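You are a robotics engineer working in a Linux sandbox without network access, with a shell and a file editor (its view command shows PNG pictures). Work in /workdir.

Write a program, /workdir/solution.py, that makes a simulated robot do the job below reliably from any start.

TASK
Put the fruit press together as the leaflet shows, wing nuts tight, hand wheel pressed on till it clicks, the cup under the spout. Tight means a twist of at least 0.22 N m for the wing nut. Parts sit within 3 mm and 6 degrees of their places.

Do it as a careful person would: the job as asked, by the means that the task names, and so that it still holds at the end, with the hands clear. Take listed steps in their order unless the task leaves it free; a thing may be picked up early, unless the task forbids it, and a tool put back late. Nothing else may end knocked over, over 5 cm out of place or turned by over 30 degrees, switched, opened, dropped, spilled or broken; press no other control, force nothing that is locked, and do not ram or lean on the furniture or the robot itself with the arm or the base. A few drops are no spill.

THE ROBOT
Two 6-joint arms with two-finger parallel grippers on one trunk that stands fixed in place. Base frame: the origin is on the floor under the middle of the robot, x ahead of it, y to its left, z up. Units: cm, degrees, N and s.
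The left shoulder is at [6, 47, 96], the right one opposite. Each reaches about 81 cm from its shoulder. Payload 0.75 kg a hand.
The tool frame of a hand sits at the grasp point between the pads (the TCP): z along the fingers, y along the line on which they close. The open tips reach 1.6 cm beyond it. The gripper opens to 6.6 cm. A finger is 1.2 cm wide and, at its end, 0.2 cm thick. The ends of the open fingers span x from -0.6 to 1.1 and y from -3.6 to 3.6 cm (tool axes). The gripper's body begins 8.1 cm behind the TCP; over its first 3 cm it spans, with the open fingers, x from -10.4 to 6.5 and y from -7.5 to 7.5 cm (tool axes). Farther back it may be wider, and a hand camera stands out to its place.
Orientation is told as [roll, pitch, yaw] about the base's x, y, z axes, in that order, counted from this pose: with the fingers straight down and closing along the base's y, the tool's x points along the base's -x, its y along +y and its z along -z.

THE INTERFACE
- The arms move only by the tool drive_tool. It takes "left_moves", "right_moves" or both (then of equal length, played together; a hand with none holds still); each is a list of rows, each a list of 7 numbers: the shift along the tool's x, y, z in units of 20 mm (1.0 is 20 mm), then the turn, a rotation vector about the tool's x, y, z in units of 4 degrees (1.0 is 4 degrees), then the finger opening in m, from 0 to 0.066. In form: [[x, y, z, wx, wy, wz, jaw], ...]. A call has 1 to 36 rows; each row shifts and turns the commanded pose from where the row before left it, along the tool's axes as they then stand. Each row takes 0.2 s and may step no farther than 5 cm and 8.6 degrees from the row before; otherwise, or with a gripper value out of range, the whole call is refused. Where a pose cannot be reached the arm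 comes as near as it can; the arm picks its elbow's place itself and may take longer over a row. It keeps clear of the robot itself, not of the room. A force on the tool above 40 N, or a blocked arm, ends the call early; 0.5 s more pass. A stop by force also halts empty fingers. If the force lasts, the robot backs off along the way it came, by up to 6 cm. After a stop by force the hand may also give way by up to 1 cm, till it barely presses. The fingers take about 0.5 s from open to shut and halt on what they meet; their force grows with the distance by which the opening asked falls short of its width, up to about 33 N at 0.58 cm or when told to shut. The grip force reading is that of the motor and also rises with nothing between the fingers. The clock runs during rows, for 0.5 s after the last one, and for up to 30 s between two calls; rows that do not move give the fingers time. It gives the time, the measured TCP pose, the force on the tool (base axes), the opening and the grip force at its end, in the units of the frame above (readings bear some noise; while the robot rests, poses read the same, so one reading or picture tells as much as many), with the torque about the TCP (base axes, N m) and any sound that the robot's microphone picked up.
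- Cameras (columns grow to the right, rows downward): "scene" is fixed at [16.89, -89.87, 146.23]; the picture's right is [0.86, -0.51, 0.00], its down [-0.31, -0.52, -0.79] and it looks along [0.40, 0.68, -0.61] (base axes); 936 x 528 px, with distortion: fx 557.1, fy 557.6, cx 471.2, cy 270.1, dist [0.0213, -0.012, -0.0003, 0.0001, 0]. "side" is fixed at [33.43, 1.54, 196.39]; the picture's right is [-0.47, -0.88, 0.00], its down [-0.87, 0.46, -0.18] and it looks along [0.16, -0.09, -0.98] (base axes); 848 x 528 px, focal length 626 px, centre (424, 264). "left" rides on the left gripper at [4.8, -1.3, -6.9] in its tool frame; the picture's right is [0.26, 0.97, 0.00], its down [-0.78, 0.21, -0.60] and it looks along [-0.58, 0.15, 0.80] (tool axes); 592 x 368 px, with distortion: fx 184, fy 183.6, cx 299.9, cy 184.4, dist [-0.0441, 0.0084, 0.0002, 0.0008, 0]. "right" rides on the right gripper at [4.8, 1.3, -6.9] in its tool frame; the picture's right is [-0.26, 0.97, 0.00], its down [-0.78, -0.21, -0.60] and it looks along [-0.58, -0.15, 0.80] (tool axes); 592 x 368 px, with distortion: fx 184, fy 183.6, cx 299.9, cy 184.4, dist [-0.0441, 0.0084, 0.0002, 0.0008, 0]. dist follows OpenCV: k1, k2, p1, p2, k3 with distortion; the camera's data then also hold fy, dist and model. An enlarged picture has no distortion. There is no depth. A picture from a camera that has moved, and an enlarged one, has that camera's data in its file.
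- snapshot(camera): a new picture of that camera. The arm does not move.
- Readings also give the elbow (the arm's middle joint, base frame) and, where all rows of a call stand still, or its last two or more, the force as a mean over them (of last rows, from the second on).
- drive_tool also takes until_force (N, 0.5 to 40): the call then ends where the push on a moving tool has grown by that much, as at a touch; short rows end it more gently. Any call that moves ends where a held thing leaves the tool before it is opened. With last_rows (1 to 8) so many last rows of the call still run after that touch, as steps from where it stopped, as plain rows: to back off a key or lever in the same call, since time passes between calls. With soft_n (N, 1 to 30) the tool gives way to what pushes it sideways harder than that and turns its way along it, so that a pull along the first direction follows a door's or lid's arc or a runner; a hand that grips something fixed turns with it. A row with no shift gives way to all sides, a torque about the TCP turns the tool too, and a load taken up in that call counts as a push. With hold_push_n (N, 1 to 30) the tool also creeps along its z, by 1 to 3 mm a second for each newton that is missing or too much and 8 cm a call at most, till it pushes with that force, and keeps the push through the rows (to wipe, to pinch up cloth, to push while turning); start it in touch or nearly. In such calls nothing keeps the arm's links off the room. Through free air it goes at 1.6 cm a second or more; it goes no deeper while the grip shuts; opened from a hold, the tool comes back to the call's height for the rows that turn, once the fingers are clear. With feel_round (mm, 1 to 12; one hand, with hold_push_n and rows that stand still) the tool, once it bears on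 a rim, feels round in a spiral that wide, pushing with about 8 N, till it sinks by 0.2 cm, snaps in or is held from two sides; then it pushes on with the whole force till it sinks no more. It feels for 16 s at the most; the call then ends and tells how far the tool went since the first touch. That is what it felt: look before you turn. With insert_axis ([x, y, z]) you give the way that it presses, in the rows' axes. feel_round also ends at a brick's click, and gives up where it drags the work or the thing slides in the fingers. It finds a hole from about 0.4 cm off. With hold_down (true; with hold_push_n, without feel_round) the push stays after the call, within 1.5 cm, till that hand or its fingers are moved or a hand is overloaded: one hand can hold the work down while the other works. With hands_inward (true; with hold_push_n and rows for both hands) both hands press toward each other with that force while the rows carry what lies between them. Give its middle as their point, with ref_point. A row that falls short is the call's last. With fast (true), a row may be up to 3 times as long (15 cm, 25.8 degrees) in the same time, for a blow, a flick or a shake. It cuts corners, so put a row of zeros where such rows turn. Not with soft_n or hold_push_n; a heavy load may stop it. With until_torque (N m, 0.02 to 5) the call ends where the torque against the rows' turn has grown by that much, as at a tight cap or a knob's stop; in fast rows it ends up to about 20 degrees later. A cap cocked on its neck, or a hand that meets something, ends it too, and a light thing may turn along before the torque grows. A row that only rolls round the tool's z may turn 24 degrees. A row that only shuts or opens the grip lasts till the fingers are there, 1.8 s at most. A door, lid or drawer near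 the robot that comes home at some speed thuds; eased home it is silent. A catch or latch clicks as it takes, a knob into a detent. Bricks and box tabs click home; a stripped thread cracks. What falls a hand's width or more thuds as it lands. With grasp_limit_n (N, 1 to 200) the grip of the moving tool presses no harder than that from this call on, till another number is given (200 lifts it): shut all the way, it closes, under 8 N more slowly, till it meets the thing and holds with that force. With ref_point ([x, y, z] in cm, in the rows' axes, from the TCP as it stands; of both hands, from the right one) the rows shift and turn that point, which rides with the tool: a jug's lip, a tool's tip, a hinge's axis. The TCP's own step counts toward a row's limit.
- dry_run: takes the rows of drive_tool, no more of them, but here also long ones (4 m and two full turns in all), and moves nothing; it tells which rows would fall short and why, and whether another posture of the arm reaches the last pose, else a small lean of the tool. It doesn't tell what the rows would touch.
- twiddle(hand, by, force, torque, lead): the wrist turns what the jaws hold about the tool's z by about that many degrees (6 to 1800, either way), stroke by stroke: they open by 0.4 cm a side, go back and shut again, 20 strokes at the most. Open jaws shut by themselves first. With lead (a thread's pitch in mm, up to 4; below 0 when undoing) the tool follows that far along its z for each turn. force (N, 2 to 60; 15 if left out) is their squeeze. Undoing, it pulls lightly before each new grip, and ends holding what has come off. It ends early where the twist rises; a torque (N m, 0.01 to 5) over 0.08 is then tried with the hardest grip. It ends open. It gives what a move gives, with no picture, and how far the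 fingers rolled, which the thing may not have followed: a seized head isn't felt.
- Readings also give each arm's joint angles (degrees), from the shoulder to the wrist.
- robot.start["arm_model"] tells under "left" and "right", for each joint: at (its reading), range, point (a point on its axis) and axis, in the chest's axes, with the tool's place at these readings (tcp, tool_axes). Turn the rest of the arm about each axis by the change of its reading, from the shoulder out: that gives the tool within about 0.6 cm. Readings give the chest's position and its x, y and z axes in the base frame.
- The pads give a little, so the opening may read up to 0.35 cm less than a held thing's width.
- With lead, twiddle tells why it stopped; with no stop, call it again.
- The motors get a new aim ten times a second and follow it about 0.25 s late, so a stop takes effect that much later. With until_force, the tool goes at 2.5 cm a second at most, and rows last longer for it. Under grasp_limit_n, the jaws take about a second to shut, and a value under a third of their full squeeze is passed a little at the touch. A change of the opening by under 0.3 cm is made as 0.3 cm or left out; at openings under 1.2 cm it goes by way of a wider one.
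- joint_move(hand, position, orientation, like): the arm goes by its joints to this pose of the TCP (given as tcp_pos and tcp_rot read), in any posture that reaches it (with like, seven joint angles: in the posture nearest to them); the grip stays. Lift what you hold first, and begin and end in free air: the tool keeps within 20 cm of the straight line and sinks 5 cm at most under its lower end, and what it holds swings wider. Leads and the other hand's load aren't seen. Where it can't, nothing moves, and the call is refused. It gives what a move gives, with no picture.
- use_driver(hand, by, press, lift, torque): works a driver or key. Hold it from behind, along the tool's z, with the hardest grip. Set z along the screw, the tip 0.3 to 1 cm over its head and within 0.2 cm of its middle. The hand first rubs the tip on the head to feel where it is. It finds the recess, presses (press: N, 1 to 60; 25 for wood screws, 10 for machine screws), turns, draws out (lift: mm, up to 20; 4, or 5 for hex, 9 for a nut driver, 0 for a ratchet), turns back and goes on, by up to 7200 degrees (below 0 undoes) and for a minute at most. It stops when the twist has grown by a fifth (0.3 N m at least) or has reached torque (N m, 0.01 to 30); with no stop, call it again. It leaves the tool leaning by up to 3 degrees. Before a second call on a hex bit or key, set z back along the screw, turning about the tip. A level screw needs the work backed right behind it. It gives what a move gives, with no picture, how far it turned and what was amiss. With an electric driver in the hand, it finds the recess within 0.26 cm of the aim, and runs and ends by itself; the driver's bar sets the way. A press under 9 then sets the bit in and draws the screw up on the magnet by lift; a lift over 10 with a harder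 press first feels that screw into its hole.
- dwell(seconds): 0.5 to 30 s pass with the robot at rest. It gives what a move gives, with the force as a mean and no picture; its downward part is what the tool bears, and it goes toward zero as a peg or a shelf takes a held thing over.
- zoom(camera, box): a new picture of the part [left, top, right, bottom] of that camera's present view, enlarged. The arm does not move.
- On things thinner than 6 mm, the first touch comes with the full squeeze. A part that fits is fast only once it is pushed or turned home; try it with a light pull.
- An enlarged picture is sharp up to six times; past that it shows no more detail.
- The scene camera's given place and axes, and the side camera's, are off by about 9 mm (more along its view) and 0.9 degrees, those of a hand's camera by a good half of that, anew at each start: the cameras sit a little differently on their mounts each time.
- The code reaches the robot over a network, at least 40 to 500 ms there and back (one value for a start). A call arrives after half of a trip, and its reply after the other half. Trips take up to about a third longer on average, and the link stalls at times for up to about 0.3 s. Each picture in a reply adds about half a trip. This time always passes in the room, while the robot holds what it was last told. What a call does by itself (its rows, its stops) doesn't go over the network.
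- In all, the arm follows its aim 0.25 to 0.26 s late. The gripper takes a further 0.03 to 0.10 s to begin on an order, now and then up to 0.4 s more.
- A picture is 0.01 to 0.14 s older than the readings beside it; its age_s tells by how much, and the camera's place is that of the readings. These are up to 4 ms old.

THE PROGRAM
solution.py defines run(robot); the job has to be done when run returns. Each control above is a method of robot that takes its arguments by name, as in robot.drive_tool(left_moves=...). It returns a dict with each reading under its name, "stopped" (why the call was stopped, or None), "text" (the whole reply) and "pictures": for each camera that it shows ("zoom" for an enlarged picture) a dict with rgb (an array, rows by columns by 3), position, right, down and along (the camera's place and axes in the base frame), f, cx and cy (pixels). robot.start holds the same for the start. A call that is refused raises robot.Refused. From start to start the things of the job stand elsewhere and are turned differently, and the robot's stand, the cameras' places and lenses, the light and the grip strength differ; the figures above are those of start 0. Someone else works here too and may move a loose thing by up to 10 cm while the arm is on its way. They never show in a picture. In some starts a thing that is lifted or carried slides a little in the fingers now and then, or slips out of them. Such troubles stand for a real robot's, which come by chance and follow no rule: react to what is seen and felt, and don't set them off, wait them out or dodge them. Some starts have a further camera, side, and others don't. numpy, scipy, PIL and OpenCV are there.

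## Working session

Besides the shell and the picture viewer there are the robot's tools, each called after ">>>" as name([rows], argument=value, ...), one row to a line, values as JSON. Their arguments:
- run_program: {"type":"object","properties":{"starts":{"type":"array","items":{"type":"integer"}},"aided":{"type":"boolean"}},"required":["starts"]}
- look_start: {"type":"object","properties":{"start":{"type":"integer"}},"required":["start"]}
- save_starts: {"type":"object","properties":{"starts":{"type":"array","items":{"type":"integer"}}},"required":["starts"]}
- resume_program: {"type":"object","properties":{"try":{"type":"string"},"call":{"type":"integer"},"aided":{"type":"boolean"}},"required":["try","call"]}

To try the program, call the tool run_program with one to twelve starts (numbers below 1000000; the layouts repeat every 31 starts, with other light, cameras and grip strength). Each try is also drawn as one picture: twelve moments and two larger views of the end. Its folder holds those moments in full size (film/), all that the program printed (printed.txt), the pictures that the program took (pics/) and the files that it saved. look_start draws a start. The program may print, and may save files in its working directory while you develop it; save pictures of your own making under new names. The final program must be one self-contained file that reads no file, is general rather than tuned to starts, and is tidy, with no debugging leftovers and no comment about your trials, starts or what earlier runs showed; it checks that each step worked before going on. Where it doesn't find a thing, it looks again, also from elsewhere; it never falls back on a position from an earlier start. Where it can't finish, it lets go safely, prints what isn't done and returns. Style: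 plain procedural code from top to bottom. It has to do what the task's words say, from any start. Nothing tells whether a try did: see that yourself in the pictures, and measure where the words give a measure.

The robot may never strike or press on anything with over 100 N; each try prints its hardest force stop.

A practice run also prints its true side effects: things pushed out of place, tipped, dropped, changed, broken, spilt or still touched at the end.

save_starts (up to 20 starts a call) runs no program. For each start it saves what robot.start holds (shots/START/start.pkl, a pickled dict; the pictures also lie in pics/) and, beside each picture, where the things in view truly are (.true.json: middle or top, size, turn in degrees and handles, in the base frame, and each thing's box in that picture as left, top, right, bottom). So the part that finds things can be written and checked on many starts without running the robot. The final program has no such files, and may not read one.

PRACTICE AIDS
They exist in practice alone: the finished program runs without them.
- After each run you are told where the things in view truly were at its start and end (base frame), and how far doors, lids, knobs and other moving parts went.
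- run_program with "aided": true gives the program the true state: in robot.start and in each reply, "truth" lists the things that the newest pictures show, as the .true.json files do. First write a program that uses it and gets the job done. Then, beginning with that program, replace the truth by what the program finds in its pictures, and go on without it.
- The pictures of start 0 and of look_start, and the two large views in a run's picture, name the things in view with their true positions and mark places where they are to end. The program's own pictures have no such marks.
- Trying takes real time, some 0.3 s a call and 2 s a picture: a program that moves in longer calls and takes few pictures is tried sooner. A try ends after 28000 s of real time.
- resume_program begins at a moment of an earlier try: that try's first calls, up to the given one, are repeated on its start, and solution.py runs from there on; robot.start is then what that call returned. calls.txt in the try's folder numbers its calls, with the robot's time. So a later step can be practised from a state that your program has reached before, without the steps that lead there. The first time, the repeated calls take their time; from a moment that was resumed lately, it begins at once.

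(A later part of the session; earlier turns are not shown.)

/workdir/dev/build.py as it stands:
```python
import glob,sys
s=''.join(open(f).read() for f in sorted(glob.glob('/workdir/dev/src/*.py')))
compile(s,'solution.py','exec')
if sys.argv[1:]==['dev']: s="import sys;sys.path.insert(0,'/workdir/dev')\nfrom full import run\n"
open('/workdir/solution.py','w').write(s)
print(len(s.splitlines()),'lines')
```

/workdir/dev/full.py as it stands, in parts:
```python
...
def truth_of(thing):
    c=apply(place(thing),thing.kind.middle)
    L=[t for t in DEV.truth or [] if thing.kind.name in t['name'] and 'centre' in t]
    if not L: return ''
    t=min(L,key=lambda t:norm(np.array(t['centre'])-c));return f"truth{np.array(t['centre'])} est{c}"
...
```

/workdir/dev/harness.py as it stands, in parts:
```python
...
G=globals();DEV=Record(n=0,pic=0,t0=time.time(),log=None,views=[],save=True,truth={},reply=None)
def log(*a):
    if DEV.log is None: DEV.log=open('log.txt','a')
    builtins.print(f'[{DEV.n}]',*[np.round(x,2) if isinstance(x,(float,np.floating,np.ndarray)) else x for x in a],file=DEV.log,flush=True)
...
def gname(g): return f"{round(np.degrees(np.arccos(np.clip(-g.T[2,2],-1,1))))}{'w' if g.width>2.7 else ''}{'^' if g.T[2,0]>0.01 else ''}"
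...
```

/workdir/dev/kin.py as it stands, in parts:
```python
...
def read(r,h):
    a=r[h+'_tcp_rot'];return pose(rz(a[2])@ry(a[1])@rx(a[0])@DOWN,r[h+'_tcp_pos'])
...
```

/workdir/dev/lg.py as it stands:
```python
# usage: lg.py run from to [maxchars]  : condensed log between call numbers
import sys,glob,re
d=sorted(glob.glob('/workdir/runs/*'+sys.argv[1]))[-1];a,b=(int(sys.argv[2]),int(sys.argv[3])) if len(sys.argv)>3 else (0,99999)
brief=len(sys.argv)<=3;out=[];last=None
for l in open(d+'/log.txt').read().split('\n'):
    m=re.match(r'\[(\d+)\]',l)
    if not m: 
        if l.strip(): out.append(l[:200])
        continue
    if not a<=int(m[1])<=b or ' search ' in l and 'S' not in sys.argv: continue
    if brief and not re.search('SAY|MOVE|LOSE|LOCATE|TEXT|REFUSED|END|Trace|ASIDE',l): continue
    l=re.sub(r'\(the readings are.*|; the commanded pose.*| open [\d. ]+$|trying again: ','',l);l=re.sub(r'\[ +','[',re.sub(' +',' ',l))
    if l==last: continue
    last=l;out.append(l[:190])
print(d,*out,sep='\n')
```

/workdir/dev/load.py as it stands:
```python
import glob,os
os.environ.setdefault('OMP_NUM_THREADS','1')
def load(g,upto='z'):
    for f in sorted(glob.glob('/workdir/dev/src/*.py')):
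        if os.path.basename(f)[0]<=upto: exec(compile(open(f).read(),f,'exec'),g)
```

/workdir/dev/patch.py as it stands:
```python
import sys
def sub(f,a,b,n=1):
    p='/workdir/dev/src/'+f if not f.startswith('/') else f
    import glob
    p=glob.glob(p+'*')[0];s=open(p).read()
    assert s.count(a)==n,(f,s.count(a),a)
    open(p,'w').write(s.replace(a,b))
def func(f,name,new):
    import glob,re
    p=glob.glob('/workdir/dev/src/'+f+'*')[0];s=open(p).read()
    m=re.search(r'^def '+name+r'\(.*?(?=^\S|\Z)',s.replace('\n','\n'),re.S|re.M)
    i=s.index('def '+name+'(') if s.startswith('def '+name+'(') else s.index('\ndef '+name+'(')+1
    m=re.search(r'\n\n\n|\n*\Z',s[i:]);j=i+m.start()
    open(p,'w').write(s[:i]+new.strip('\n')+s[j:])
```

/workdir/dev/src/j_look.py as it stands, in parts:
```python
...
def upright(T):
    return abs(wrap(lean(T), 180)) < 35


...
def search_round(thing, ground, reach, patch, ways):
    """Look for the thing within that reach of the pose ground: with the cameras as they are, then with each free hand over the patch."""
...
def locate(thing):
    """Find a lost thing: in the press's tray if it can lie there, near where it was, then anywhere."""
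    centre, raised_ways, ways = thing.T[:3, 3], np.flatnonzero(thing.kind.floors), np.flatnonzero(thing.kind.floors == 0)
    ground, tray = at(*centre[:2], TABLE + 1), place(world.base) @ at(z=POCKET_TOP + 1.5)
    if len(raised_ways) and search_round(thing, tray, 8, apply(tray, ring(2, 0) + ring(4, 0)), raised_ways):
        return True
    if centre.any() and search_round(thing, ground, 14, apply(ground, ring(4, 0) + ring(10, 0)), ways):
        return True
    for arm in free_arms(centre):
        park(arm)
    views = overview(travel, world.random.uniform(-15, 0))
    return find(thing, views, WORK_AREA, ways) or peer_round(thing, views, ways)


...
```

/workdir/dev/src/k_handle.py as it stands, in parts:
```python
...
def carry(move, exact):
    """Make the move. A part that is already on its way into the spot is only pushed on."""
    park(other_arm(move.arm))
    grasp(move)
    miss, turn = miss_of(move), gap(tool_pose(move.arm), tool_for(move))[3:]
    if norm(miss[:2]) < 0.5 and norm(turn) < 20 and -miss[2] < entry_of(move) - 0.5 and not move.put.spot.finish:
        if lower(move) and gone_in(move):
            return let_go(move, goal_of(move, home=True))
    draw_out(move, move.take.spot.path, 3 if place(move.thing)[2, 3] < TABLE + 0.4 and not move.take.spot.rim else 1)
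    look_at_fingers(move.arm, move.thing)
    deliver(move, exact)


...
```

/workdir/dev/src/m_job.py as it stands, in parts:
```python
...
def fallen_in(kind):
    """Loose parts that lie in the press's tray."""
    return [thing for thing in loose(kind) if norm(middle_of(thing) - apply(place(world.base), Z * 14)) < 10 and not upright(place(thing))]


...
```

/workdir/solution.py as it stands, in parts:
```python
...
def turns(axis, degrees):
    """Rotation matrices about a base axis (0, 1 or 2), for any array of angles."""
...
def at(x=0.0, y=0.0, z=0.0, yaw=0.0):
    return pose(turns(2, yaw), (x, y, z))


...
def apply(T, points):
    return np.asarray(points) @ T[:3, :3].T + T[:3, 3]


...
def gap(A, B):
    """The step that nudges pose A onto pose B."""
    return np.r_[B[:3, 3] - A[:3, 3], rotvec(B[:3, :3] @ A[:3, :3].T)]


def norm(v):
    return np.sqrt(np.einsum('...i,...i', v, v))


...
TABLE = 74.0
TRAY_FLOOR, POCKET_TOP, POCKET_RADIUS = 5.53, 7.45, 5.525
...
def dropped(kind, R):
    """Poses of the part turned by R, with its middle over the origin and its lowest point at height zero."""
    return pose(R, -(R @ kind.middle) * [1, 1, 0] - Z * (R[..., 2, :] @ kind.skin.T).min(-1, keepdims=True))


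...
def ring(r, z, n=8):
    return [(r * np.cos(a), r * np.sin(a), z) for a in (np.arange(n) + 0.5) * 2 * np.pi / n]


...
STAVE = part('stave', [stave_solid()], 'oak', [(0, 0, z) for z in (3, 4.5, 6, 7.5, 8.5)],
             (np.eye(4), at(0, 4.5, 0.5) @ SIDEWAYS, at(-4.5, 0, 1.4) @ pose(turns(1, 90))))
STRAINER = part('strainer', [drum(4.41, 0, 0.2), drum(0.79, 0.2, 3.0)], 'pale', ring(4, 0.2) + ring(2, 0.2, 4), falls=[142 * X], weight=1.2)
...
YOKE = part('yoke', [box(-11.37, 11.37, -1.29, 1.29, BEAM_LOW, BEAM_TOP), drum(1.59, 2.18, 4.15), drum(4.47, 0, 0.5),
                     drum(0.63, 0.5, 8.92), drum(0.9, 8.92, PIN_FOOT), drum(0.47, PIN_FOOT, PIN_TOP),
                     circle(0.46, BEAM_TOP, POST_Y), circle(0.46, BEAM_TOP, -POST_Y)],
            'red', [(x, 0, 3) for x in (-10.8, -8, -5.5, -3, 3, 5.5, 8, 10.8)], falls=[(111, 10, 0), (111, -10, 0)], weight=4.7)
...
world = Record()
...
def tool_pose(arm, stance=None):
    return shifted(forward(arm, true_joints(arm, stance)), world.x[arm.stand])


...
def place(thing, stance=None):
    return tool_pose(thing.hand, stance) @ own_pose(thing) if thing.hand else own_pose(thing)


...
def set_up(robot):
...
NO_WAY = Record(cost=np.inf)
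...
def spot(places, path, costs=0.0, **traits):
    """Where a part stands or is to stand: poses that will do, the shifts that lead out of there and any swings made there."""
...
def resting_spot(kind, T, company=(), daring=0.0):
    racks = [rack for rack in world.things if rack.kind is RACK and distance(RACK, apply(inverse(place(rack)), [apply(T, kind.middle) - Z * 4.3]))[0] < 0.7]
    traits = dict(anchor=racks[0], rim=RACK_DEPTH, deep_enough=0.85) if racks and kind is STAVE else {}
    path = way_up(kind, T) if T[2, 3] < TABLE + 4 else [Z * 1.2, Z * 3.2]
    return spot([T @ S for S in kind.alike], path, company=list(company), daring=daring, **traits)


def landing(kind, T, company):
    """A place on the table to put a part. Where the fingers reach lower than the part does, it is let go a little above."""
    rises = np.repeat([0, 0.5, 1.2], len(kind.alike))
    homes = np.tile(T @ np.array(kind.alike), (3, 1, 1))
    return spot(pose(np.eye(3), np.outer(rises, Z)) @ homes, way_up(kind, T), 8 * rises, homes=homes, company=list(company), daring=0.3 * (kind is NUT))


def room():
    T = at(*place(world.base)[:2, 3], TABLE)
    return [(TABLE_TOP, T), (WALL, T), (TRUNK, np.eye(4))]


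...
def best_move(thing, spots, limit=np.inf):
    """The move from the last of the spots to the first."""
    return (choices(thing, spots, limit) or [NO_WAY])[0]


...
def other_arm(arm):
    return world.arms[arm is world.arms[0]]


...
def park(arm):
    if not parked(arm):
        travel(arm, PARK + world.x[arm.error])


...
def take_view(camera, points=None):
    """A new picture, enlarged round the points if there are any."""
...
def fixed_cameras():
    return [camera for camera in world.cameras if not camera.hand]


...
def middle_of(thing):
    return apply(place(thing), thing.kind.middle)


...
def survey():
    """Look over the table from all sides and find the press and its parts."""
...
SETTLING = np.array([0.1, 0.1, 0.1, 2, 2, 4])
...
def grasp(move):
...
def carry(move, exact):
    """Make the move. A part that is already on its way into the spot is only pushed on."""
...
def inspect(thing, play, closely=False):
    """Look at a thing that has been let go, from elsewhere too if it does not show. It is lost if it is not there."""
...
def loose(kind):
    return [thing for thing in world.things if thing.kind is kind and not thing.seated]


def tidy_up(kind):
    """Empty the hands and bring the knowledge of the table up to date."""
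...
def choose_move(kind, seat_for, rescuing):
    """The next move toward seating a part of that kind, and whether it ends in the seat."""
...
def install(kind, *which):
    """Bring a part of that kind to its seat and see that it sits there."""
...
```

```bash
cd /workdir/dev; cat > p47.py <<'EOF'
from patch import *
sub('k_','''3 if place(move.thing)[2, 3] < TABLE + 0.4 and not move.take.spot.rim else 1)''','''1 if move.take.spot.rim or place(move.thing)[2, 3] > TABLE + 4 else 3)''')
sub('m_','''    """Loose parts that lie in the press's tray."""
    return [thing for thing in loose(kind) if norm(middle_of(thing) - apply(place(world.base), Z * 14)) < 10 and not upright(place(thing))]
''','''    """Loose parts in the press's tray: these are fetched first, while there is room."""
    return [thing for thing in loose(kind) if norm(middle_of(thing) - apply(place(world.base), Z * 14)) < 10]
''')
sub('j_','''    centre, raised_ways, ways =''','''    centre, tray_ways, ways =''')
sub('j_','''    if len(raised_ways) and search_round(thing, tray, 8, apply(tray, ring(2, 0) + ring(4, 0)), raised_ways):''','''    if len(tray_ways) and search_round(thing, tray, 8, apply(tray, ring(2, 0) + ring(4, 0)), tray_ways):''')
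EOF
python p47.py
cat > scen2.py <<'EOF'
# scenario tests: a stave dropped into the tray, a yoke at far reach
def th(kind): return [t for t in world.things if t.kind is kind and not t.seated][0]
def staves_truth():
    log('MOVE truth',[np.round(t['centre'],1).tolist() for t in DEV.truth or [] if 'stave' in t['name'] and norm(np.array(t['centre'][:2])-place(world.base)[:2,3])<14])
def drop_stave(x,y,tilt):
    B=place(world.base);best=NO_WAY
    places=[B@at(x,y,POCKET_TOP+2.2,a)@dropped(STAVE,turns(0,tilt))@S for a in range(0,360,30) for S in STAVE.alike]
    for thing in loose(STAVE):
        best=min(best,best_move(thing,[spot(places,[Z*1.5,Z*3],finish=tip_over),resting_spot(STAVE,place(thing))],best.cost),key=lambda m:m.cost)
    log('MOVE drop',best.cost)
    if best is NO_WAY: return
    try: carry(best,False)
    except Setback as e: log('SAY drop',e)
    park(best.arm);take_view(fixed_cameras()[-1]);staves_truth()
def tray(n,drops):
    install(STRAINER);order=list((0,9,1,8,2,7,3,6,4,5));order=order[2:4]+order[4:] if n==0 else order[2:]
    for k in order[:n]: install(STAVE,k)
    for k,d in zip(order[n:],drops):
        drop_stave(*d)
        try: install(STAVE,k)
        except Setback as e: log('SAY gave up',e)
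        take_view(fixed_cameras()[-1]);staves_truth()
def far_yoke():
    thing=th(YOKE);home=place(thing)
    for x,y in ((68.3,1.3),(67.9,1.4),(67.5,1.5),(67,2),(66.5,2.5),(66,3)):
        T=at(x,y,TABLE,-92);m=best_move(thing,[landing(YOKE,T,[]),resting_spot(YOKE,place(thing))])
        log('MOVE far',x,y,m.cost,m is not NO_WAY and (m.arm.name,gname(m.grip),m.put.q))
        if m is not NO_WAY: break
    for _ in range(3):
        try:
            carry(m,False);inspect(thing,2.5*SETTLING);log('MOVE there',truth_of(thing));break
        except Setback as e:
            log('SAY far',e);tidy_up(YOKE);m=best_move(thing,[landing(YOKE,T,[]),resting_spot(YOKE,place(thing))])
            if m is NO_WAY: break
    for _ in range(4):
        try:
            tidy_up(YOKE);m,last=choose_move(YOKE,yoke_seat,True);log('MOVE take',m.take.q)
            park(other_arm(m.arm));grasp(m);draw_out(m,m.take.spot.path,3);log('MOVE lifted',truth_of(thing));return
        except Setback as e: log('SAY take',e);world.failures+=[m]
_do=draw_out
def draw_out(move,path,pulls=1):
    a=move.arm;s=tool_pose(a);log('  MOVE draw',a.q,'aim',a.aim-a.q,'bias',a.bias)
    try: return _do(move,path,pulls)
    finally: log('  MOVE drawn',gap(s,tool_pose(a)),'aim',a.aim-a.q,'bias',a.bias)
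def scenario():
    set_up(PROXY[0]);survey();key=tuple(int(v) for v in np.round(place(world.base)[:2,3]/5)*5);log('MOVE scenario',key)
    {(55,-10):far_yoke,(60,-5):lambda:tray(0,[(-1,-3,55),(0,2,40)]),(50,0):lambda:tray(2,[(-2,1,35),(-2,-2,60)]),(50,5):lambda:tray(1,[(0,3,70),(-2,0,20)])}[key]()
    raise Stop
EOF
cat > cfg.py <<'EOF'
REC=False
def hook():
    G.update(truth_of=truth_of,err_of=err_of,Stop=Stop,PROXY=PROXY); exec(open('/workdir/dev/scen2.py').read(),G); G['scenario']()
EOF
python build.py; cp ../solution.py solution_075.py; python build.py dev; sed -n 1,70p harness.py; cat why.py | head -20
```

```text
2699 lines
2 lines
# development harness: logging, overlays, checkpoints
from load import load
load(globals())
import pickle,time,os,sys,glob,traceback,builtins
np.set_printoptions(precision=2,suppress=True,linewidth=200)
G=globals();DEV=Record(n=0,pic=0,t0=time.time(),log=None,views=[],save=True,truth={},reply=None)
def log(*a):
    if DEV.log is None: DEV.log=open('log.txt','a')
    builtins.print(f'[{DEV.n}]',*[np.round(x,2) if isinstance(x,(float,np.floating,np.ndarray)) else x for x in a],file=DEV.log,flush=True)
NAMED={k:v for k,v in G.items() if isinstance(v,Record) and hasattr(v,'planes')}
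NAMED['NO_WAY']=NO_WAY
class P_(pickle.Pickler):
    def persistent_id(s,o):
        if isinstance(o,Record):
            for k,v in NAMED.items():
                if o is v: return k
        if isinstance(o,Proxy): return 'robot'
        if isinstance(o,Record) and hasattr(o,'take'): return 'move'
class U_(pickle.Unpickler):
    def persistent_load(s,k): return NAMED.get(k)
    def find_class(s,m,n): return Record if n in('Record','SimpleNamespace') else super().find_class(m,n)
def checkpoint(label,extra=None):
    with open(f'ck_{DEV.n}.pkl','wb') as f: P_(f).dump((vars(world),DEV.n,extra))
    log('== CHECKPOINT',label,f'real {time.time()-DEV.t0:.0f} cpu {time.process_time():.0f} mem {__import__("resource").getrusage(0).ru_maxrss//1000}')
def restore(path,robot=None):
    w,DEV.n,extra=U_(open(path,'rb')).load();vars(world).update(w);world.robot=robot;[vars(a).setdefault('bias',np.zeros(6)) for a in world.arms];return extra
class Proxy:
    def __init__(s,r): s._r=r;s.start=r.start;s.Refused=r.Refused
    def __getattr__(s,k):
        def f(**a):
            try: r=getattr(s._r,k)(**a)
            except s._r.Refused as e: log('REFUSED',k,str(e)[:200]);raise
            DEV.n+=1;DEV.reply=r
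            if 'truth' in r and k in('zoom','snapshot'): DEV.truth=r['truth']
            if k not in('zoom','snapshot'):
                h=a.get('hand') or ('left' if 'left_moves' in a else 'right')
                builtins.print(DEV.n,round(r['t'],1),'<'.join(f.name for f in traceback.extract_stack()[-3:-10:-1] if f.name not in('w','<lambda>','drive','follow','<listcomp>'))[:50],h[0],r[h+'_tcp_pos'],r[h+'_tcp_rot'],'F',r[h+'_ft_force'],r[h+'_ft_torque'],r[h+'_finger_gap'],r['stopped'] or '',file=open('readings.txt','a'))
            head='\n'.join(l for l in r['text'].split('\n') if not l.startswith(('t:','left_','right_','chest','left joints allow','right joints allow','stops so far')))
            if k not in('zoom','snapshot') and (r['stopped'] or head.strip()): log('TEXT',k,r['stopped'],head[:400].replace('\n',' | '))
            return r
        return f
DEV.verbose=False
_mv=make_view
def make_view(camera,picture):
    flush();v=_mv(camera,picture);v.rgb=picture['rgb'];v.n=DEV.n;v.things=[];DEV.views.append(v);return v
def draw(v,things,scale=1):
    im=v.rgb.copy() if scale==1 else cv2.resize(v.rgb,None,fx=scale,fy=scale,interpolation=cv2.INTER_CUBIC)
    for t in things:
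        P,D=visible_marks(t,v.camera,v.lens,v.stance,600)
        uv=project(v.lens,apply(inverse(place(v.camera,v.stance)),P))
        for u in (uv+0.5)*scale-0.5: cv2.circle(im,(int(u[0]*16),int(u[1]*16)),10,(255,0,255),-1,cv2.LINE_AA,4)
    return im
def flush():
    DEV.views.clear()
_measure=measure
def measure(thing,view):
    f=_measure(thing,view)
    if f and DEV.fits: log('  fit',view.camera.name,f'f{view.lens.f[0]:.0f}',thing.kind.name if thing.kind else 'fingers',f.count,f'q{f.quality:.2f} s{f.surprise:.1f}',f.nudge)
    return f
DEV.fits=False
_fit=fit
def fit(thing,view,*a):
    r=_fit(thing,view,*a)
    if DEV.save and hasattr(view,'rgb') and DEV.fits:
        view.things.append(thing);os.makedirs('ov',exist_ok=True)
        cv2.imwrite(f'ov/{view.n}.jpg',draw(view,view.things)[...,::-1],[1,88])
    return r
def gname(g): return f"{round(np.degrees(np.arccos(np.clip(-g.T[2,2],-1,1))))}{'w' if g.width>2.7 else ''}{'^' if g.T[2,0]>0.01 else ''}"
def inventory():
    for t in world.things: log(' ',t.kind.name,place(t)[:3,3],round(heading(place(t)[:,0])),'seated'*t.seated)
from harness import *
NAMES=['fing','palm','mount','lens','fore']
def why(thing,where,arm,label=''):
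    out=[]
    for g in thing.kind.grips:
        tools,Q,c=reaches(where,arm,g)
        if not np.isfinite(c.min()): continue
        s=stance_at(thing,where,arm,g)
        if s: out.append(f'{gname(g)}={s.cost:.1f}');continue
        k=c.argmin();oth=[t for t in world.things if t is not thing];sh=arm_shapes(arm,Q[k],g.opening)[:5]
        O=list(zip([t.kind.name for t in oth]+['table','wall','trunk','self'],shapes_of(oth)+room()+[(thing.kind,where.places[k])]))
        d,n=min((clearance([a],scenery([o]),2)-(0.5 if i else 0),NAMES[i]+'/'+on) for i,a in enumerate(sh) for on,o in O)
        out.append(f'{gname(g)}:{n}{d:.1f}')
    print(label,arm.name,' '.join(out))
def things(kind): return [t for t in world.things if t.kind is kind]
```

>>> run_program(starts=[1048,1049,1047,1055], aided=true)

```text
start 1048: the program ran to its end; ended at 239 s after 127 calls; force stops 0; side effects: none; picture: runs/075_start1048/film.png
truly, at the start (base frame, cm): oak stave middle [41.2, 31.4, 79.3], turned -88.0 degrees; oak stave middle [41.3, 26.2, 79.3], turned -88.0 degrees; oak stave middle [41.5, 21.1, 79.3], turned -88.0 degrees; oak stave middle [41.7, 15.9, 79.3], turned -88.0 degrees; oak stave middle [41.8, 10.7, 79.3], turned -88.0 degrees; oak stave middle [49.4, -27.3, 79.3], turned -92.0 degrees; oak stave middle [49.3, -32.5, 79.3], turned -92.0 degrees; oak stave middle [49.1, -37.7, 79.3], turned -92.0 degrees; oak stave middle [49.0, -42.9, 79.3], turned -92.0 degrees; oak stave middle [48.8, -48.1, 79.3], turned -92.0 degrees; post sleeve middle [39.0, -15.5, 77.0], turned 102.0 degrees; post sleeve middle [42.1, -24.3, 77.0], turned -77.0 degrees; strainer disc middle [53.6, 35.0, 75.5], turned -78.0 degrees; basket hoop middle [63.9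, -32.3, 74.7], turned -173.0 degrees; press yoke middle [63.0, 5.1, 79.3], turned -90.0 degrees; enamel juice cup middle [52.7, 7.1, 75.9], turned -102.0 degrees
truly, at the end (base frame, cm): oak stave middle [41.2, 31.4, 79.3], turned -88.0 degrees; oak stave middle [41.3, 26.2, 79.3], turned -88.0 degrees; oak stave middle [41.5, 21.1, 79.3], turned -88.0 degrees; oak stave middle [41.7, 15.9, 79.3], turned -88.0 degrees; oak stave middle [41.8, 10.7, 79.3], turned -88.0 degrees; oak stave middle [49.4, -27.3, 79.3], turned -92.0 degrees; oak stave middle [49.3, -32.5, 79.3], turned -92.0 degrees; oak stave middle [49.1, -37.7, 79.3], turned -92.0 degrees; oak stave middle [49.0, -42.9, 79.3], turned -92.0 degrees; oak stave middle [48.8, -48.1, 79.3], turned -92.0 degrees; post sleeve middle [39.0, -15.5, 77.0], turned 102.0 degrees; post sleeve middle [42.1, -24.3, 77.0], turned -77.0 degrees; strainer disc middle [53.6, 35.0, 75.5], turned -78.0 degrees; basket hoop middle [63.9, -32.3, 74.7], turned -173.0 degrees; press yoke middle [67.6, 1.6, 79.3], turned -93.0 degrees; enamel juice cup middle [52.7, 7.1, 75.9], turned -102.0 degrees

start 1049: the program ran to its end; ended at 687 s after 394 calls; force stops 0; side effects: none; picture: runs/075_start1049/film.png
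truly, at the start (base frame, cm): oak stave middle [53.3, 36.8, 79.3], turned -91.0 degrees; oak stave middle [53.2, 31.6, 79.3], turned -91.0 degrees; oak stave middle [53.1, 26.4, 79.3], turned -91.0 degrees; oak stave middle [53.0, 21.2, 79.3], turned -91.0 degrees; oak stave middle [52.8, 16.0, 79.3], turned -91.0 degrees; oak stave middle [55.6, -24.0, 79.3], turned -97.0 degrees; oak stave middle [54.9, -29.2, 79.3], turned -97.0 degrees; oak stave middle [54.3, -34.3, 79.3], turned -97.0 degrees; oak stave middle [53.6, -39.5, 79.3], turned -97.0 degrees; oak stave middle [53.0, -44.6, 79.3], turned -97.0 degrees; post sleeve middle [45.1, 21.9, 77.0], turned -61.0 degrees; post sleeve middle [71.6, -42.9, 77.0], turned -66.0 degrees; strainer disc middle [41.3, 13.6, 75.5], turned 1.0 degrees; basket hoop middle [69.0, -30.4, 74.7], turned -88.0 degrees; press yoke middle [68.5, 12.4, 79.3], turned 74.0 degrees; enamel juice cup middle [38.9, -0.9, 75.9], turned -56.0 degrees
truly, at the end (base frame, cm): oak stave middle [42.6, -12.8, 78.5], turned 140.0 degrees; oak stave middle [52.9, 31.7, 79.3], turned -91.0 degrees; oak stave middle [52.9, 26.5, 79.3], turned -90.0 degrees; oak stave middle [52.8, 21.3, 79.3], turned -90.0 degrees; oak stave middle [52.8, 16.1, 79.3], turned -90.0 degrees; oak stave middle [55.5, -24.0, 79.3], turned -98.0 degrees; oak stave middle [54.8, -29.2, 79.3], turned -98.0 degrees; oak stave middle [54.2, -34.3, 79.3], turned -98.0 degrees; oak stave middle [63.3, -9.6, 84.1], turned 36.0 degrees; oak stave middle [63.3, -0.5, 84.1], turned -36.0 degrees; post sleeve middle [45.1, 21.9, 77.0], turned -61.0 degrees; post sleeve middle [71.6, -42.9, 77.0], turned -66.0 degrees; strainer disc middle [60.2, -4.9, 81.1], turned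 -60.0 degrees; basket hoop middle [69.0, -30.4, 74.7], turned -88.0 degrees; press yoke middle [68.5, 12.4, 79.3], turned 74.0 degrees; enamel juice cup middle [38.9, -0.9, 75.9], turned -56.0 degrees
trying again: the stave is not where it was
trying again: the fingers missed the stave
trying again: the stave is not where it was
trying again: the stave is not where it was
trying again: the fingers missed the stave

start 1047: the program ran to its end; ended at 678 s after 349 calls; force stops 0; side effects: none; picture: runs/075_start1047/film.png
truly, at the start (base frame, cm): oak stave middle [46.8, 39.7, 79.3], turned -73.0 degrees; oak stave middle [48.3, 34.7, 79.3], turned -73.0 degrees; oak stave middle [49.9, 29.7, 79.3], turned -73.0 degrees; oak stave middle [51.4, 24.8, 79.3], turned -73.0 degrees; oak stave middle [52.9, 19.8, 79.3], turned -73.0 degrees; oak stave middle [42.9, -15.0, 79.3], turned -92.0 degrees; oak stave middle [42.7, -20.1, 79.3], turned -92.0 degrees; oak stave middle [42.5, -25.3, 79.3], turned -92.0 degrees; oak stave middle [42.3, -30.5, 79.3], turned -92.0 degrees; oak stave middle [42.1, -35.7, 79.3], turned -92.0 degrees; post sleeve middle [30.8, 30.0, 77.0], turned 165.0 degrees; post sleeve middle [29.5, 10.4, 77.0], turned -160.0 degrees; strainer disc middle [36.3, 45.8, 75.5], turned 2.0 degrees; basket hoop middle [56.7, -22.2, 74.7], turned -113.0 degrees; press yoke middle [67.0, 37.6, 79.3], turned -68.0 degrees; enamel juice cup middle [33.4, 22.0, 75.9], turned 28.0 degrees
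truly, at the end (base frame, cm): oak stave middle [53.2, -4.5, 84.1], turned -144.0 degrees; oak stave middle [50.0, 5.6, 84.1], turned -2.0 degrees; oak stave middle [49.5, 29.6, 79.3], turned -71.0 degrees; oak stave middle [51.2, 24.7, 79.3], turned -71.0 degrees; oak stave middle [52.8, 19.8, 79.3], turned -71.0 degrees; oak stave middle [53.3, 4.5, 84.1], turned -36.0 degrees; oak stave middle [39.8, 11.3, 74.5], turned -165.0 degrees; oak stave middle [50.0, -5.6, 84.1], turned 180.0 degrees; oak stave middle [42.0, -30.6, 79.3], turned -91.0 degrees; oak stave middle [41.9, -35.8, 79.3], turned -91.0 degrees; post sleeve middle [30.8, 30.0, 77.0], turned 165.0 degrees; post sleeve middle [29.5, 10.4, 77.0], turned -160.0 degrees; strainer disc middle [50.1, -0.2, 81.1], turned 0.0 degrees; basket hoop middle [56.7, -22.2, 74.7], turned -113.0 degrees; press yoke middle [67.0, 37.6, 79.3], turned -68.0 degrees; enamel juice cup middle [33.4, 22.0, 75.9], turned 28.0 degrees
trying again: the stave sticks

start 1055: the program ran to its end; ended at 467 s after 286 calls; force stops 0; side effects: none; picture: runs/075_start1055/film.png
truly, at the start (base frame, cm): oak stave middle [43.1, 43.2, 79.3], turned -76.0 degrees; oak stave middle [44.3, 38.1, 79.3], turned -76.0 degrees; oak stave middle [45.6, 33.1, 79.3], turned -76.0 degrees; oak stave middle [46.9, 28.0, 79.3], turned -76.0 degrees; oak stave middle [48.2, 23.0, 79.3], turned -76.0 degrees; oak stave middle [41.4, -9.6, 79.3], turned -79.0 degrees; oak stave middle [42.4, -14.7, 79.3], turned -79.0 degrees; oak stave middle [43.4, -19.8, 79.3], turned -79.0 degrees; oak stave middle [44.5, -24.9, 79.3], turned -79.0 degrees; oak stave middle [45.5, -30.0, 79.3], turned -79.0 degrees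; post sleeve middle [48.2, 56.9, 77.0], turned -134.0 degrees; post sleeve middle [32.5, -12.1, 77.0], turned 155.0 degrees; strainer disc middle [31.1, 49.4, 75.5], turned 48.0 degrees; basket hoop middle [59.4, -25.7, 74.7], turned -177.0 degrees; press yoke middle [72.6, 33.0, 79.3], turned 177.0 degrees; enamel juice cup middle [29.5, 18.2, 75.9], turned 142.0 degrees
truly, at the end (base frame, cm): oak stave middle [42.9, 43.2, 79.3], turned -77.0 degrees; oak stave middle [44.2, 38.1, 79.3], turned -77.0 degrees; oak stave middle [53.3, 0.5, 84.1], turned -147.0 degrees; oak stave middle [50.0, 10.5, 84.1], turned 0.0 degrees; oak stave middle [53.3, 9.5, 84.1], turned -36.0 degrees; oak stave middle [41.4, -9.6, 79.3], turned -79.0 degrees; oak stave middle [42.4, -14.7, 79.3], turned -79.0 degrees; oak stave middle [43.4, -19.8, 79.3], turned -79.0 degrees; oak stave middle [44.5, -24.9, 79.3], turned -79.0 degrees; oak stave middle [45.5, -30.0, 79.3], turned -79.0 degrees; post sleeve middle [48.2, 56.9, 77.0], turned -134.0 degrees; post sleeve middle [32.5, -12.1, 77.0], turned 155.0 degrees; strainer disc middle [50.2, 4.9, 81.1], turned 17.0 degrees; basket hoop middle [59.4, -25.7, 74.7], turned -177.0 degrees; press yoke middle [72.6, 33.0, 79.3], turned 177.0 degrees; enamel juice cup middle [29.5, 18.2, 75.9], turned 142.0 degrees
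```

```bash
cd /workdir/dev; python build.py; for s in 1048 1049 1047 1055; do python lg.py 075_start$s; done
```

```text
2699 lines
/workdir/runs/075_start1048
[42] MOVE scenario (55, -10)
[42] MOVE far 68.3 1.3 inf False
[42] MOVE far 67.9 1.4 16.95 ('left', '82', array([-32.55, 67.65, 48.93, 39.06, -23.09, -34.69]))
[55] LOSE yoke [63.31 4.88 74. ]
[55] SAY far the fingers missed the yoke
[66] LOCATE yoke True [63.3 4.87 74.01]
[77] MOVE draw [-32.4 57.59 73.55 23.37 -33.69 -17.64] aim [-0.02 -1.4 -0.57 -0.47 -0.27 0.25] bias [-0.05 0. 0.06 -0.55 -0.24 0.06]
[78] MOVE drawn [1.4 2.58 2.69 -1.43 0.07 0.43] aim [0.35 -3.01 -0.78 0.12 -0.45 -0.39] bias [-0.05 0. 0.06 -0.55 -0.24 0.06]
[98] MOVE there truth[67.6 1.6 79.3] est[67.93 1.4 79.32]
[100] LOSE yoke [67.91 1.39 74.02]
[100] SAY take no arm can bring the yoke to its place
[109] LOCATE yoke True [67.94 1.41 73.98]
[109] LOSE yoke [67.94 1.41 73.98]
[109] SAY take no arm can bring the yoke to its place
[118] LOCATE yoke True [67.93 1.42 73.93]
[118] LOSE yoke [67.93 1.42 73.93]
[118] SAY take no arm can bring the yoke to its place
[127] LOCATE yoke True [67.91 1.42 73.9 ]
[127] LOSE yoke [67.91 1.42 73.9 ]
[127] SAY take no arm can bring the yoke to its place
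[127] END real 442 cpu 145
/workdir/runs/075_start1049
[44] MOVE scenario (60, -5)
[46] MOVE strainer right 42 cost 1.4 [41.28 13.92] direct askew [0. 0.1] gc 0.9
[56] MOVE draw [56.4 64.08 49.22 21.93 29.55 -32.08] aim [-0. -1.42 -0.79 -0.11 -0.24 0.31] bias [0.01 0.05 -0.19 0.19 0.11 -0.09]
[57] MOVE drawn [-0. 0.09 3.17 0.16 0.13 0.08] aim [0.02 -2.72 -0.21 -0.25 -0.03 0.46] bias [0.01 0.05 -0.19 0.19 0.11 -0.09]
[79] MOVE drop 0.61
[90] MOVE draw [-11.68 33.96 84.58 -2.52 60.57 78.52] aim [0.06 -1.14 -0.57 -0.04 -0.02 -0.13] bias [0.1 0.07 0.12 0.02 0.5 -0.13]
[91] MOVE drawn [-0.17 0.06 3.11 0.15 0.65 -0.02] aim [0.04 -1.97 -0.96 -0.01 0.11 -0.25] bias [0.1 0.07 0.12 0.02 0.5 -0.13]
[96] LOSE stave [62.51 -9.59 83.86]
[101] MOVE truth [[59.1, -5.7, 81.4]]
[111] LOCATE stave True [59.73 -5.84 80.05]
[111] MOVE stave right 58w cost 2.6 [59.73 -5.84] direct askew [0. 0.1] gc 1.8
[122] LOSE stave [59.04 -4.91 80.26]
[122] SAY the stave is not where it was
[131] LOCATE stave True [56.85 -1.39 81.26]
[131] MOVE stave left 33 cost 14.6 [56.85 -1.39] relay [42.63 -12. ] askew [0. 0.] gc 3.2
[142] MOVE draw [-37.46 54.5 66.02 -83.79 19.33 -89.41] aim [-0.01 -1.18 -0.98 1.42 0.38 -1.44] bias [0.04 0.26 -0.37 0.04 0.56 -0.54]
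[143] MOVE drawn [0.01 0.01 3. -0.34 0.53 0.06] aim [-0.12 -2.32 -0.54 0.86 0.42 -0.92] bias [0.04 0.26 -0.37 0.04 0.56 -0.54]
[165] MOVE stave right 58w cost 2.7 [53.32 -44.24] direct askew [0. 0.1] gc 1.8
[176] MOVE draw [9.08 23.84 129.81 27.71 -31.28 -14.76] aim [0.1 -0.93 -0.48 0.22 -0.08 -0.24] bias [0.1 -0.08 0.09 0.51 0.11 -0.42]
[177] MOVE drawn [-0.19 -0.04 2.88 0.17 0.53 -0.11] aim [0.14 -1.66 -0.78 0.78 0.02 -0.93] bias [0.1 -0.08 0.09 0.51 0.11 -0.42]
[202] MOVE truth [[63.3, -0.5, 84.1]]
[202] MOVE drop 0.54
[212] MOVE draw [9.47 35.93 81.2 -0.36 64.97 -73.28] aim [0.15 -1.15 -0.63 0.04 -0.05 -0.06] bias [0.21 0.05 0.05 0.14 0.32 -0.05]
[213] MOVE drawn [-0.18 -0.03 3.14 -0.05 0.38 0.02] aim [0.16 -1.84 -1.33 0.01 0.32 0.02] bias [0.21 0.05 0.05 0.14 0.32 -0.05]
[218] LOSE stave [61.75 -0.1 83.62]
[223] MOVE truth [[58.4, -3.3, 82.1], [63.3, -0.5, 84.1]]
[232] LOCATE stave True [62.05 -1.13 80.99]
[232] MOVE stave right 33 cost 10.4 [62.05 -1.13] direct askew [7. 12.1] gc 1.7
[249] LOSE stave [61.44 -1.48 81.22]
[249] SAY the fingers missed the stave
[262] LOCATE stave True [55.39 -4.48 80.36]
[262] MOVE stave right 82 cost 14.7 [55.39 -4.48] direct askew [7. 12.1] gc 4.3
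[267] LOSE stave [55.39 -4.48 80.36]
[267] SAY the stave is not where it was
[281] LOCATE stave True [63.04 -2.43 80.28]
[281] MOVE stave right 42 cost 12.4 [63.04 -2.43] direct askew [7. 12.1] gc 3.4
[288] LOSE stave [63.03 -2.43 80.28]
[288] SAY the stave is not where it was
[310] LOCATE stave True [55.22 -5.37 83.34]
[310] MOVE stave right 33 cost 13.5 [55.22 -5.37] direct askew [7. 12.1] gc 3.2
[327] LOSE stave [55.55 -5.15 83.39]
[327] SAY the fingers missed the stave
[339] LOCATE stave True [62.64 -0.9 81.35]
[339] MOVE stave right 42 cost 15.8 [62.64 -0.9 ] direct askew [7. 12.1] gc 1.9
[350] MOVE draw [41.1 44.67 71.6 -11.78 29.37 -161.78] aim [0.19 -1.11 -1.22 -0.31 0.21 0.29] bias [0.14 0.26 -0.6 -0.23 0.45 0.09]
[351] MOVE drawn [0.06 -0.03 3.08 -0.1 0.03 -0.35] aim [0.17 -2.14 -1.61 0.51 0.49 -0.89] bias [0.14 0.26 -0.6 -0.23 0.45 0.09]
[366] MOVE draw [37.65 45.16 60.33 -19.19 35.03 8.79] aim [-0.2 0.14 -0.9 0.31 0.3 -0.29] bias [0.1 -0.06 0.16 0.2 0.36 0. ]
[367] MOVE drawn [-0.16 -0.17 0.24 -0.29 1.14 -0.5 ] aim [-0.12 -2.42 -0.99 0.01 -0.28 -0.47] bias [0.1 -0.06 0.16 0.2 0.36 0. ]
[394] MOVE truth [[63.3, -9.6, 84.1], [63.3, -0.5, 84.1]]
[394] END real 1016 cpu 203
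/workdir/runs/075_start1047
[40] MOVE scenario (50, 0)
[42] MOVE strainer left 42 cost 1.4 [37.05 45.99] direct askew [0. 0.2] gc 0.9
[53] MOVE draw [4.86 21.03 156.4 14.26 -37.42 -4.21] aim [0.17 -0.61 -0.03 0.58 0.25 -0.21] bias [0.09 -0. 0.66 0.37 0.2 -0.22]
[54] MOVE drawn [-0.32 -0.05 2.84 0.02 0.72 -0.39] aim [0.03 -1.47 0.14 0.05 0.19 -0.48] bias [0.09 -0. 0.66 0.37 0.2 -0.22]
[76] MOVE stave right 42w cost 2.8 [43.48 -14.76] direct askew [0. 0.1] gc 1.4
[88] MOVE draw [53.69 27.74 107.8 -64.4 38.09 109.04] aim [-0.01 -1.09 -0.3 0.17 0.26 -0.2 ] bias [-0.06 -0.06 0.42 -0.04 0.31 0.01]
[89] MOVE drawn [-0.12 -0.18 2.97 -0.39 0.39 -0.29] aim [-0.02 -1.88 -0.87 -0.3 0.24 -0.08] bias [-0.06 -0.06 0.42 -0.04 0.31 0.01]
[115] MOVE stave left 50w cost 2.9 [47.29 39.81] direct askew [0. 0.1] gc 1.6
[126] MOVE draw [-23.01 18. 132.83 -70.22 -29.22 33.86] aim [0.1 -0.66 -0.44 0.12 -0.26 0.04] bias [0.13 0.13 0.24 0.22 -0.12 -0.18]
[127] MOVE drawn [-0.11 -0.02 3.06 -0.15 0.15 -0.05] aim [0.12 -1.23 -1.15 -0.3 -0.09 0.53] bias [0.13 0.13 0.24 0.22 -0.12 -0.18]
[152] MOVE drop 0.28
[163] MOVE draw [36.29 30.14 92.27 -0.4 58.25 -47.05] aim [0.1 -1.27 -0.62 0.15 0.16 -0.09] bias [0.07 -0.08 0.08 0.15 0.5 -0.16]
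[164] MOVE drawn [-0.16 -0.02 3.18 -0.19 0.41 -0.02] aim [0.05 -1.9 -1.04 0.13 0.26 -0.3 ] bias [0.07 -0.08 0.08 0.15 0.5 -0.16]
[169] LOSE stave [51.12 1.31 83.92]
[170] TEXT drive_tool None heard: thud
[174] MOVE truth [[53.2, -4.5, 84.1], [53.3, 4.5, 84.1]]
[218] LOCATE stave True [39.29 15.75 74.49]
[218] MOVE stave left 42^ cost 2.4 [48.84 34.85] direct askew [0. 0.1] gc 0.9
[230] MOVE draw [1.83 27.32 111.01 -61.72 50.08 -63.02] aim [0.06 -0.83 -0.78 0.18 0.38 -0.57] bias [-0. 0.16 -0.17 0.45 0.7 -0.6 ]
[231] MOVE drawn [-0.26 -0.03 3.05 -0.15 0.51 -0.2 ] aim [0.02 -1.48 -1.6 0.5 0.61 -0.86] bias [-0. 0.16 -0.17 0.45 0.7 -0.6 ]
[246] MOVE draw [-52.6 39.61 72.49 42.98 50.96 102.1 ] aim [0.06 -0.28 0.15 0.15 -0.59 0.07] bias [0.17 -0.11 0.41 -0.1 0.22 0.49]
[247] MOVE drawn [-0.19 0.24 0.83 0.71 0.45 0.35] aim [0.15 -2.22 -0.87 0.02 -0.44 0.52] bias [0.17 -0.11 0.41 -0.1 0.22 0.49]
[273] MOVE truth [[53.2, -4.5, 84.1], [50.0, 5.6, 84.1], [53.3, 4.5, 84.1]]
[273] MOVE drop 0.76
[286] MOVE draw [31.23 25.77 100.01 -0.45 55.26 -53.65] aim [-0.06 -1.51 -0.42 0.11 0.26 -0.22] bias [-0.04 -0.47 0.28 0.22 0.5 -0.1 ]
[287] MOVE drawn [-0.13 -0.07 3.21 -0.01 0.1 -0.04] aim [-0.04 -1.95 -1.19 0.15 0.72 -0.38] bias [-0.04 -0.47 0.28 0.22 0.5 -0.1 ]
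[292] LOSE stave [52.22 -1.72 83.93]
[297] MOVE truth [[53.2, -4.5, 84.1], [50.0, 5.6, 84.1], [53.3, 4.5, 84.1], [47.4, -1.8, 81.6]]
[308] LOCATE stave True [52.26 -2.79 80.45]
[308] MOVE stave right 42w cost 13.3 [52.26 -2.79] direct askew [2. 4.1] gc 4.1
[320] MOVE draw [62.64 59.4 43.52 -37.24 79.21 -96.27] aim [0.04 -2.11 0.91 -0.27 -0.52 0.24] bias [0.07 -0.71 0.97 -0.3 0.36 0.23]
[321] MOVE drawn [-0.08 -0.22 3.08 -0.64 0.17 -0.65] aim [0.03 -3.36 0.24 -0.14 -0.41 -0.19] bias [0.07 -0.71 0.97 -0.3 0.36 0.23]
[340] NOT GONE MOVE [0.03 -0.58 -0.26] entry 1.92 lean 6.8 err[-0.04 0.33 0.06] tilt 3/7
[340] MOVE draw [29.74 40.51 73.98 53.92 53.37 -88.3 ] aim [-0.04 -1.97 -0.07 0.3 0.05 -0.19] bias [0.11 -0.48 0.68 -0.01 0.11 0.09]
[346] MOVE drawn [-0.42 -3.46 2.86 -0.45 0.48 0.32] aim [0.12 -1.71 -0.12 -0.02 -0.03 0.29] bias [0.11 -0.48 0.68 -0.01 0.11 0.09]
[346] SAY the stave sticks
[349] MOVE truth [[53.2, -4.5, 84.1], [50.0, 5.6, 84.1], [53.3, 4.5, 84.1], [50.0, -5.6, 84.1]]
[349] END real 957 cpu 163
/workdir/runs/075_start1055
[50] MOVE scenario (50, 5)
[52] MOVE strainer left 33 cost 1.1 [31.52 49.39] direct askew [0. 0.1] gc 0.7
[65] MOVE draw [-5.34 11.81 162.97 -28.9 -28.11 6.98] aim [0.29 0.01 -0.06 1.06 -0.53 -0.69] bias [-0.02 0.36 0.65 0.36 -0.12 -0.48]
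[66] MOVE drawn [-0.39 0.09 2.92 0.03 0.93 -0.06] aim [-0.09 -0.69 -0.5 0.28 -0.49 -0.69] bias [-0.02 0.36 0.65 0.36 -0.12 -0.48]
[91] MOVE stave left 12 cost 2.5 [48.49 22.93] direct askew [0. 0.1] gc 1.3
[101] MOVE draw [-25.62 28.83 92.9 -10.74 50.98 58.02] aim [-0.16 -1.12 -0.73 0.01 0.18 -0.34] bias [-0.2 -0.03 0.08 -0.01 0.35 -0.19]
[102] MOVE drawn [-0.01 0.12 3.2 0.56 0.31 -0.35] aim [-0.15 -2.04 -0.66 -0.24 -0.23 -0.49] bias [-0.2 -0.03 0.08 -0.01 0.35 -0.19]
[126] MOVE drop 0.59
[138] MOVE draw [-20.27 24.27 101.7 1.19 53.91 56.52] aim [0.03 -0.86 -0.43 0. -0.08 -0.23] bias [0.06 0.09 0.32 -0. 0.25 -0.02]
[139] MOVE drawn [-0.12 0.04 3.16 0.18 0.33 0.17] aim [0.06 -1.61 -0.88 -0.07 0.17 -0. ] bias [0.06 0.09 0.32 -0. 0.25 -0.02]
[145] LOSE stave [54.16 5.55 84.22]
[150] MOVE truth [[48.7, 8.0, 81.6], [53.3, 9.5, 84.1]]
[158] LOCATE stave True [52.94 6.41 80.35]
[158] MOVE stave left 42w cost 5.9 [52.94 6.41] direct askew [0. 0.1] gc 4.1
[169] MOVE draw [-51.69 30.72 97.41 43.1 29.69 120.7 ] aim [-0.07 -0.98 -0.5 -0.02 0.21 -0.1 ] bias [-0.06 0.14 0.19 0.19 0.43 -0.11]
[170] MOVE drawn [-0.04 0.03 3.09 0.58 0.48 0.01] aim [-0.06 -1.96 -0.53 0.83 -0.18 -0.85] bias [-0.06 0.14 0.19 0.19 0.43 -0.11]
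[198] MOVE truth [[53.3, 0.5, 84.1], [53.3, 9.5, 84.1]]
[198] MOVE drop 0.6
[209] MOVE draw [-21.44 25.25 101.09 -11.42 47.57 62.29] aim [-0.04 -1.18 -0.29 -0.08 -0.46 -0.04] bias [-0.06 -0.1 0.26 -0.09 0.02 0.05]
[210] MOVE drawn [-0.04 -0.03 3.24 -0.03 0.07 -0.44] aim [-0.03 -1.79 -0.84 0.26 0.03 -0.7 ] bias [-0.06 -0.1 0.26 -0.09 0.02 0.05]
[215] LOSE stave [48.03 3.37 83.85]
[221] MOVE truth [[53.3, 0.4, 84.1], [52.8, 2.0, 82.5], [53.3, 9.5, 84.1]]
[229] LOCATE stave True [57.59 2.95 83.16]
[229] MOVE stave left 66 cost 12.5 [57.59 2.95] direct askew [0. 0.1] gc 4.0
[241] MOVE draw [-59.04 60.15 43.9 40.67 70.67 101.82] aim [0.09 -1.63 0.04 0.05 -0.13 -0.23] bias [0.07 -0.19 0.72 0.12 0.3 -0.25]
[242] MOVE drawn [-0.03 0.1 3.28 0.39 0.19 0.48] aim [0.09 -2.89 0.46 0.11 -0.55 -0.16] bias [0.07 -0.19 0.72 0.12 0.3 -0.25]
[259] MOVE draw [-56.6 32.48 100.09 -82.21 -49.52 53.7 ] aim [-0.13 0.08 0.54 0.31 0.74 -1.35] bias [0.06 -0.18 0.71 0.44 0.55 -0.67]
[260] MOVE drawn [-0.15 -0.05 0.75 -0.06 0.95 -0.12] aim [-0.1 -2.04 -0.21 1.21 0.06 -0.84] bias [0.06 -0.18 0.71 0.44 0.55 -0.67]
[286] MOVE truth [[53.3, 0.5, 84.1], [50.0, 10.5, 84.1], [53.3, 9.5, 84.1]]
[286] END real 693 cpu 98
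```

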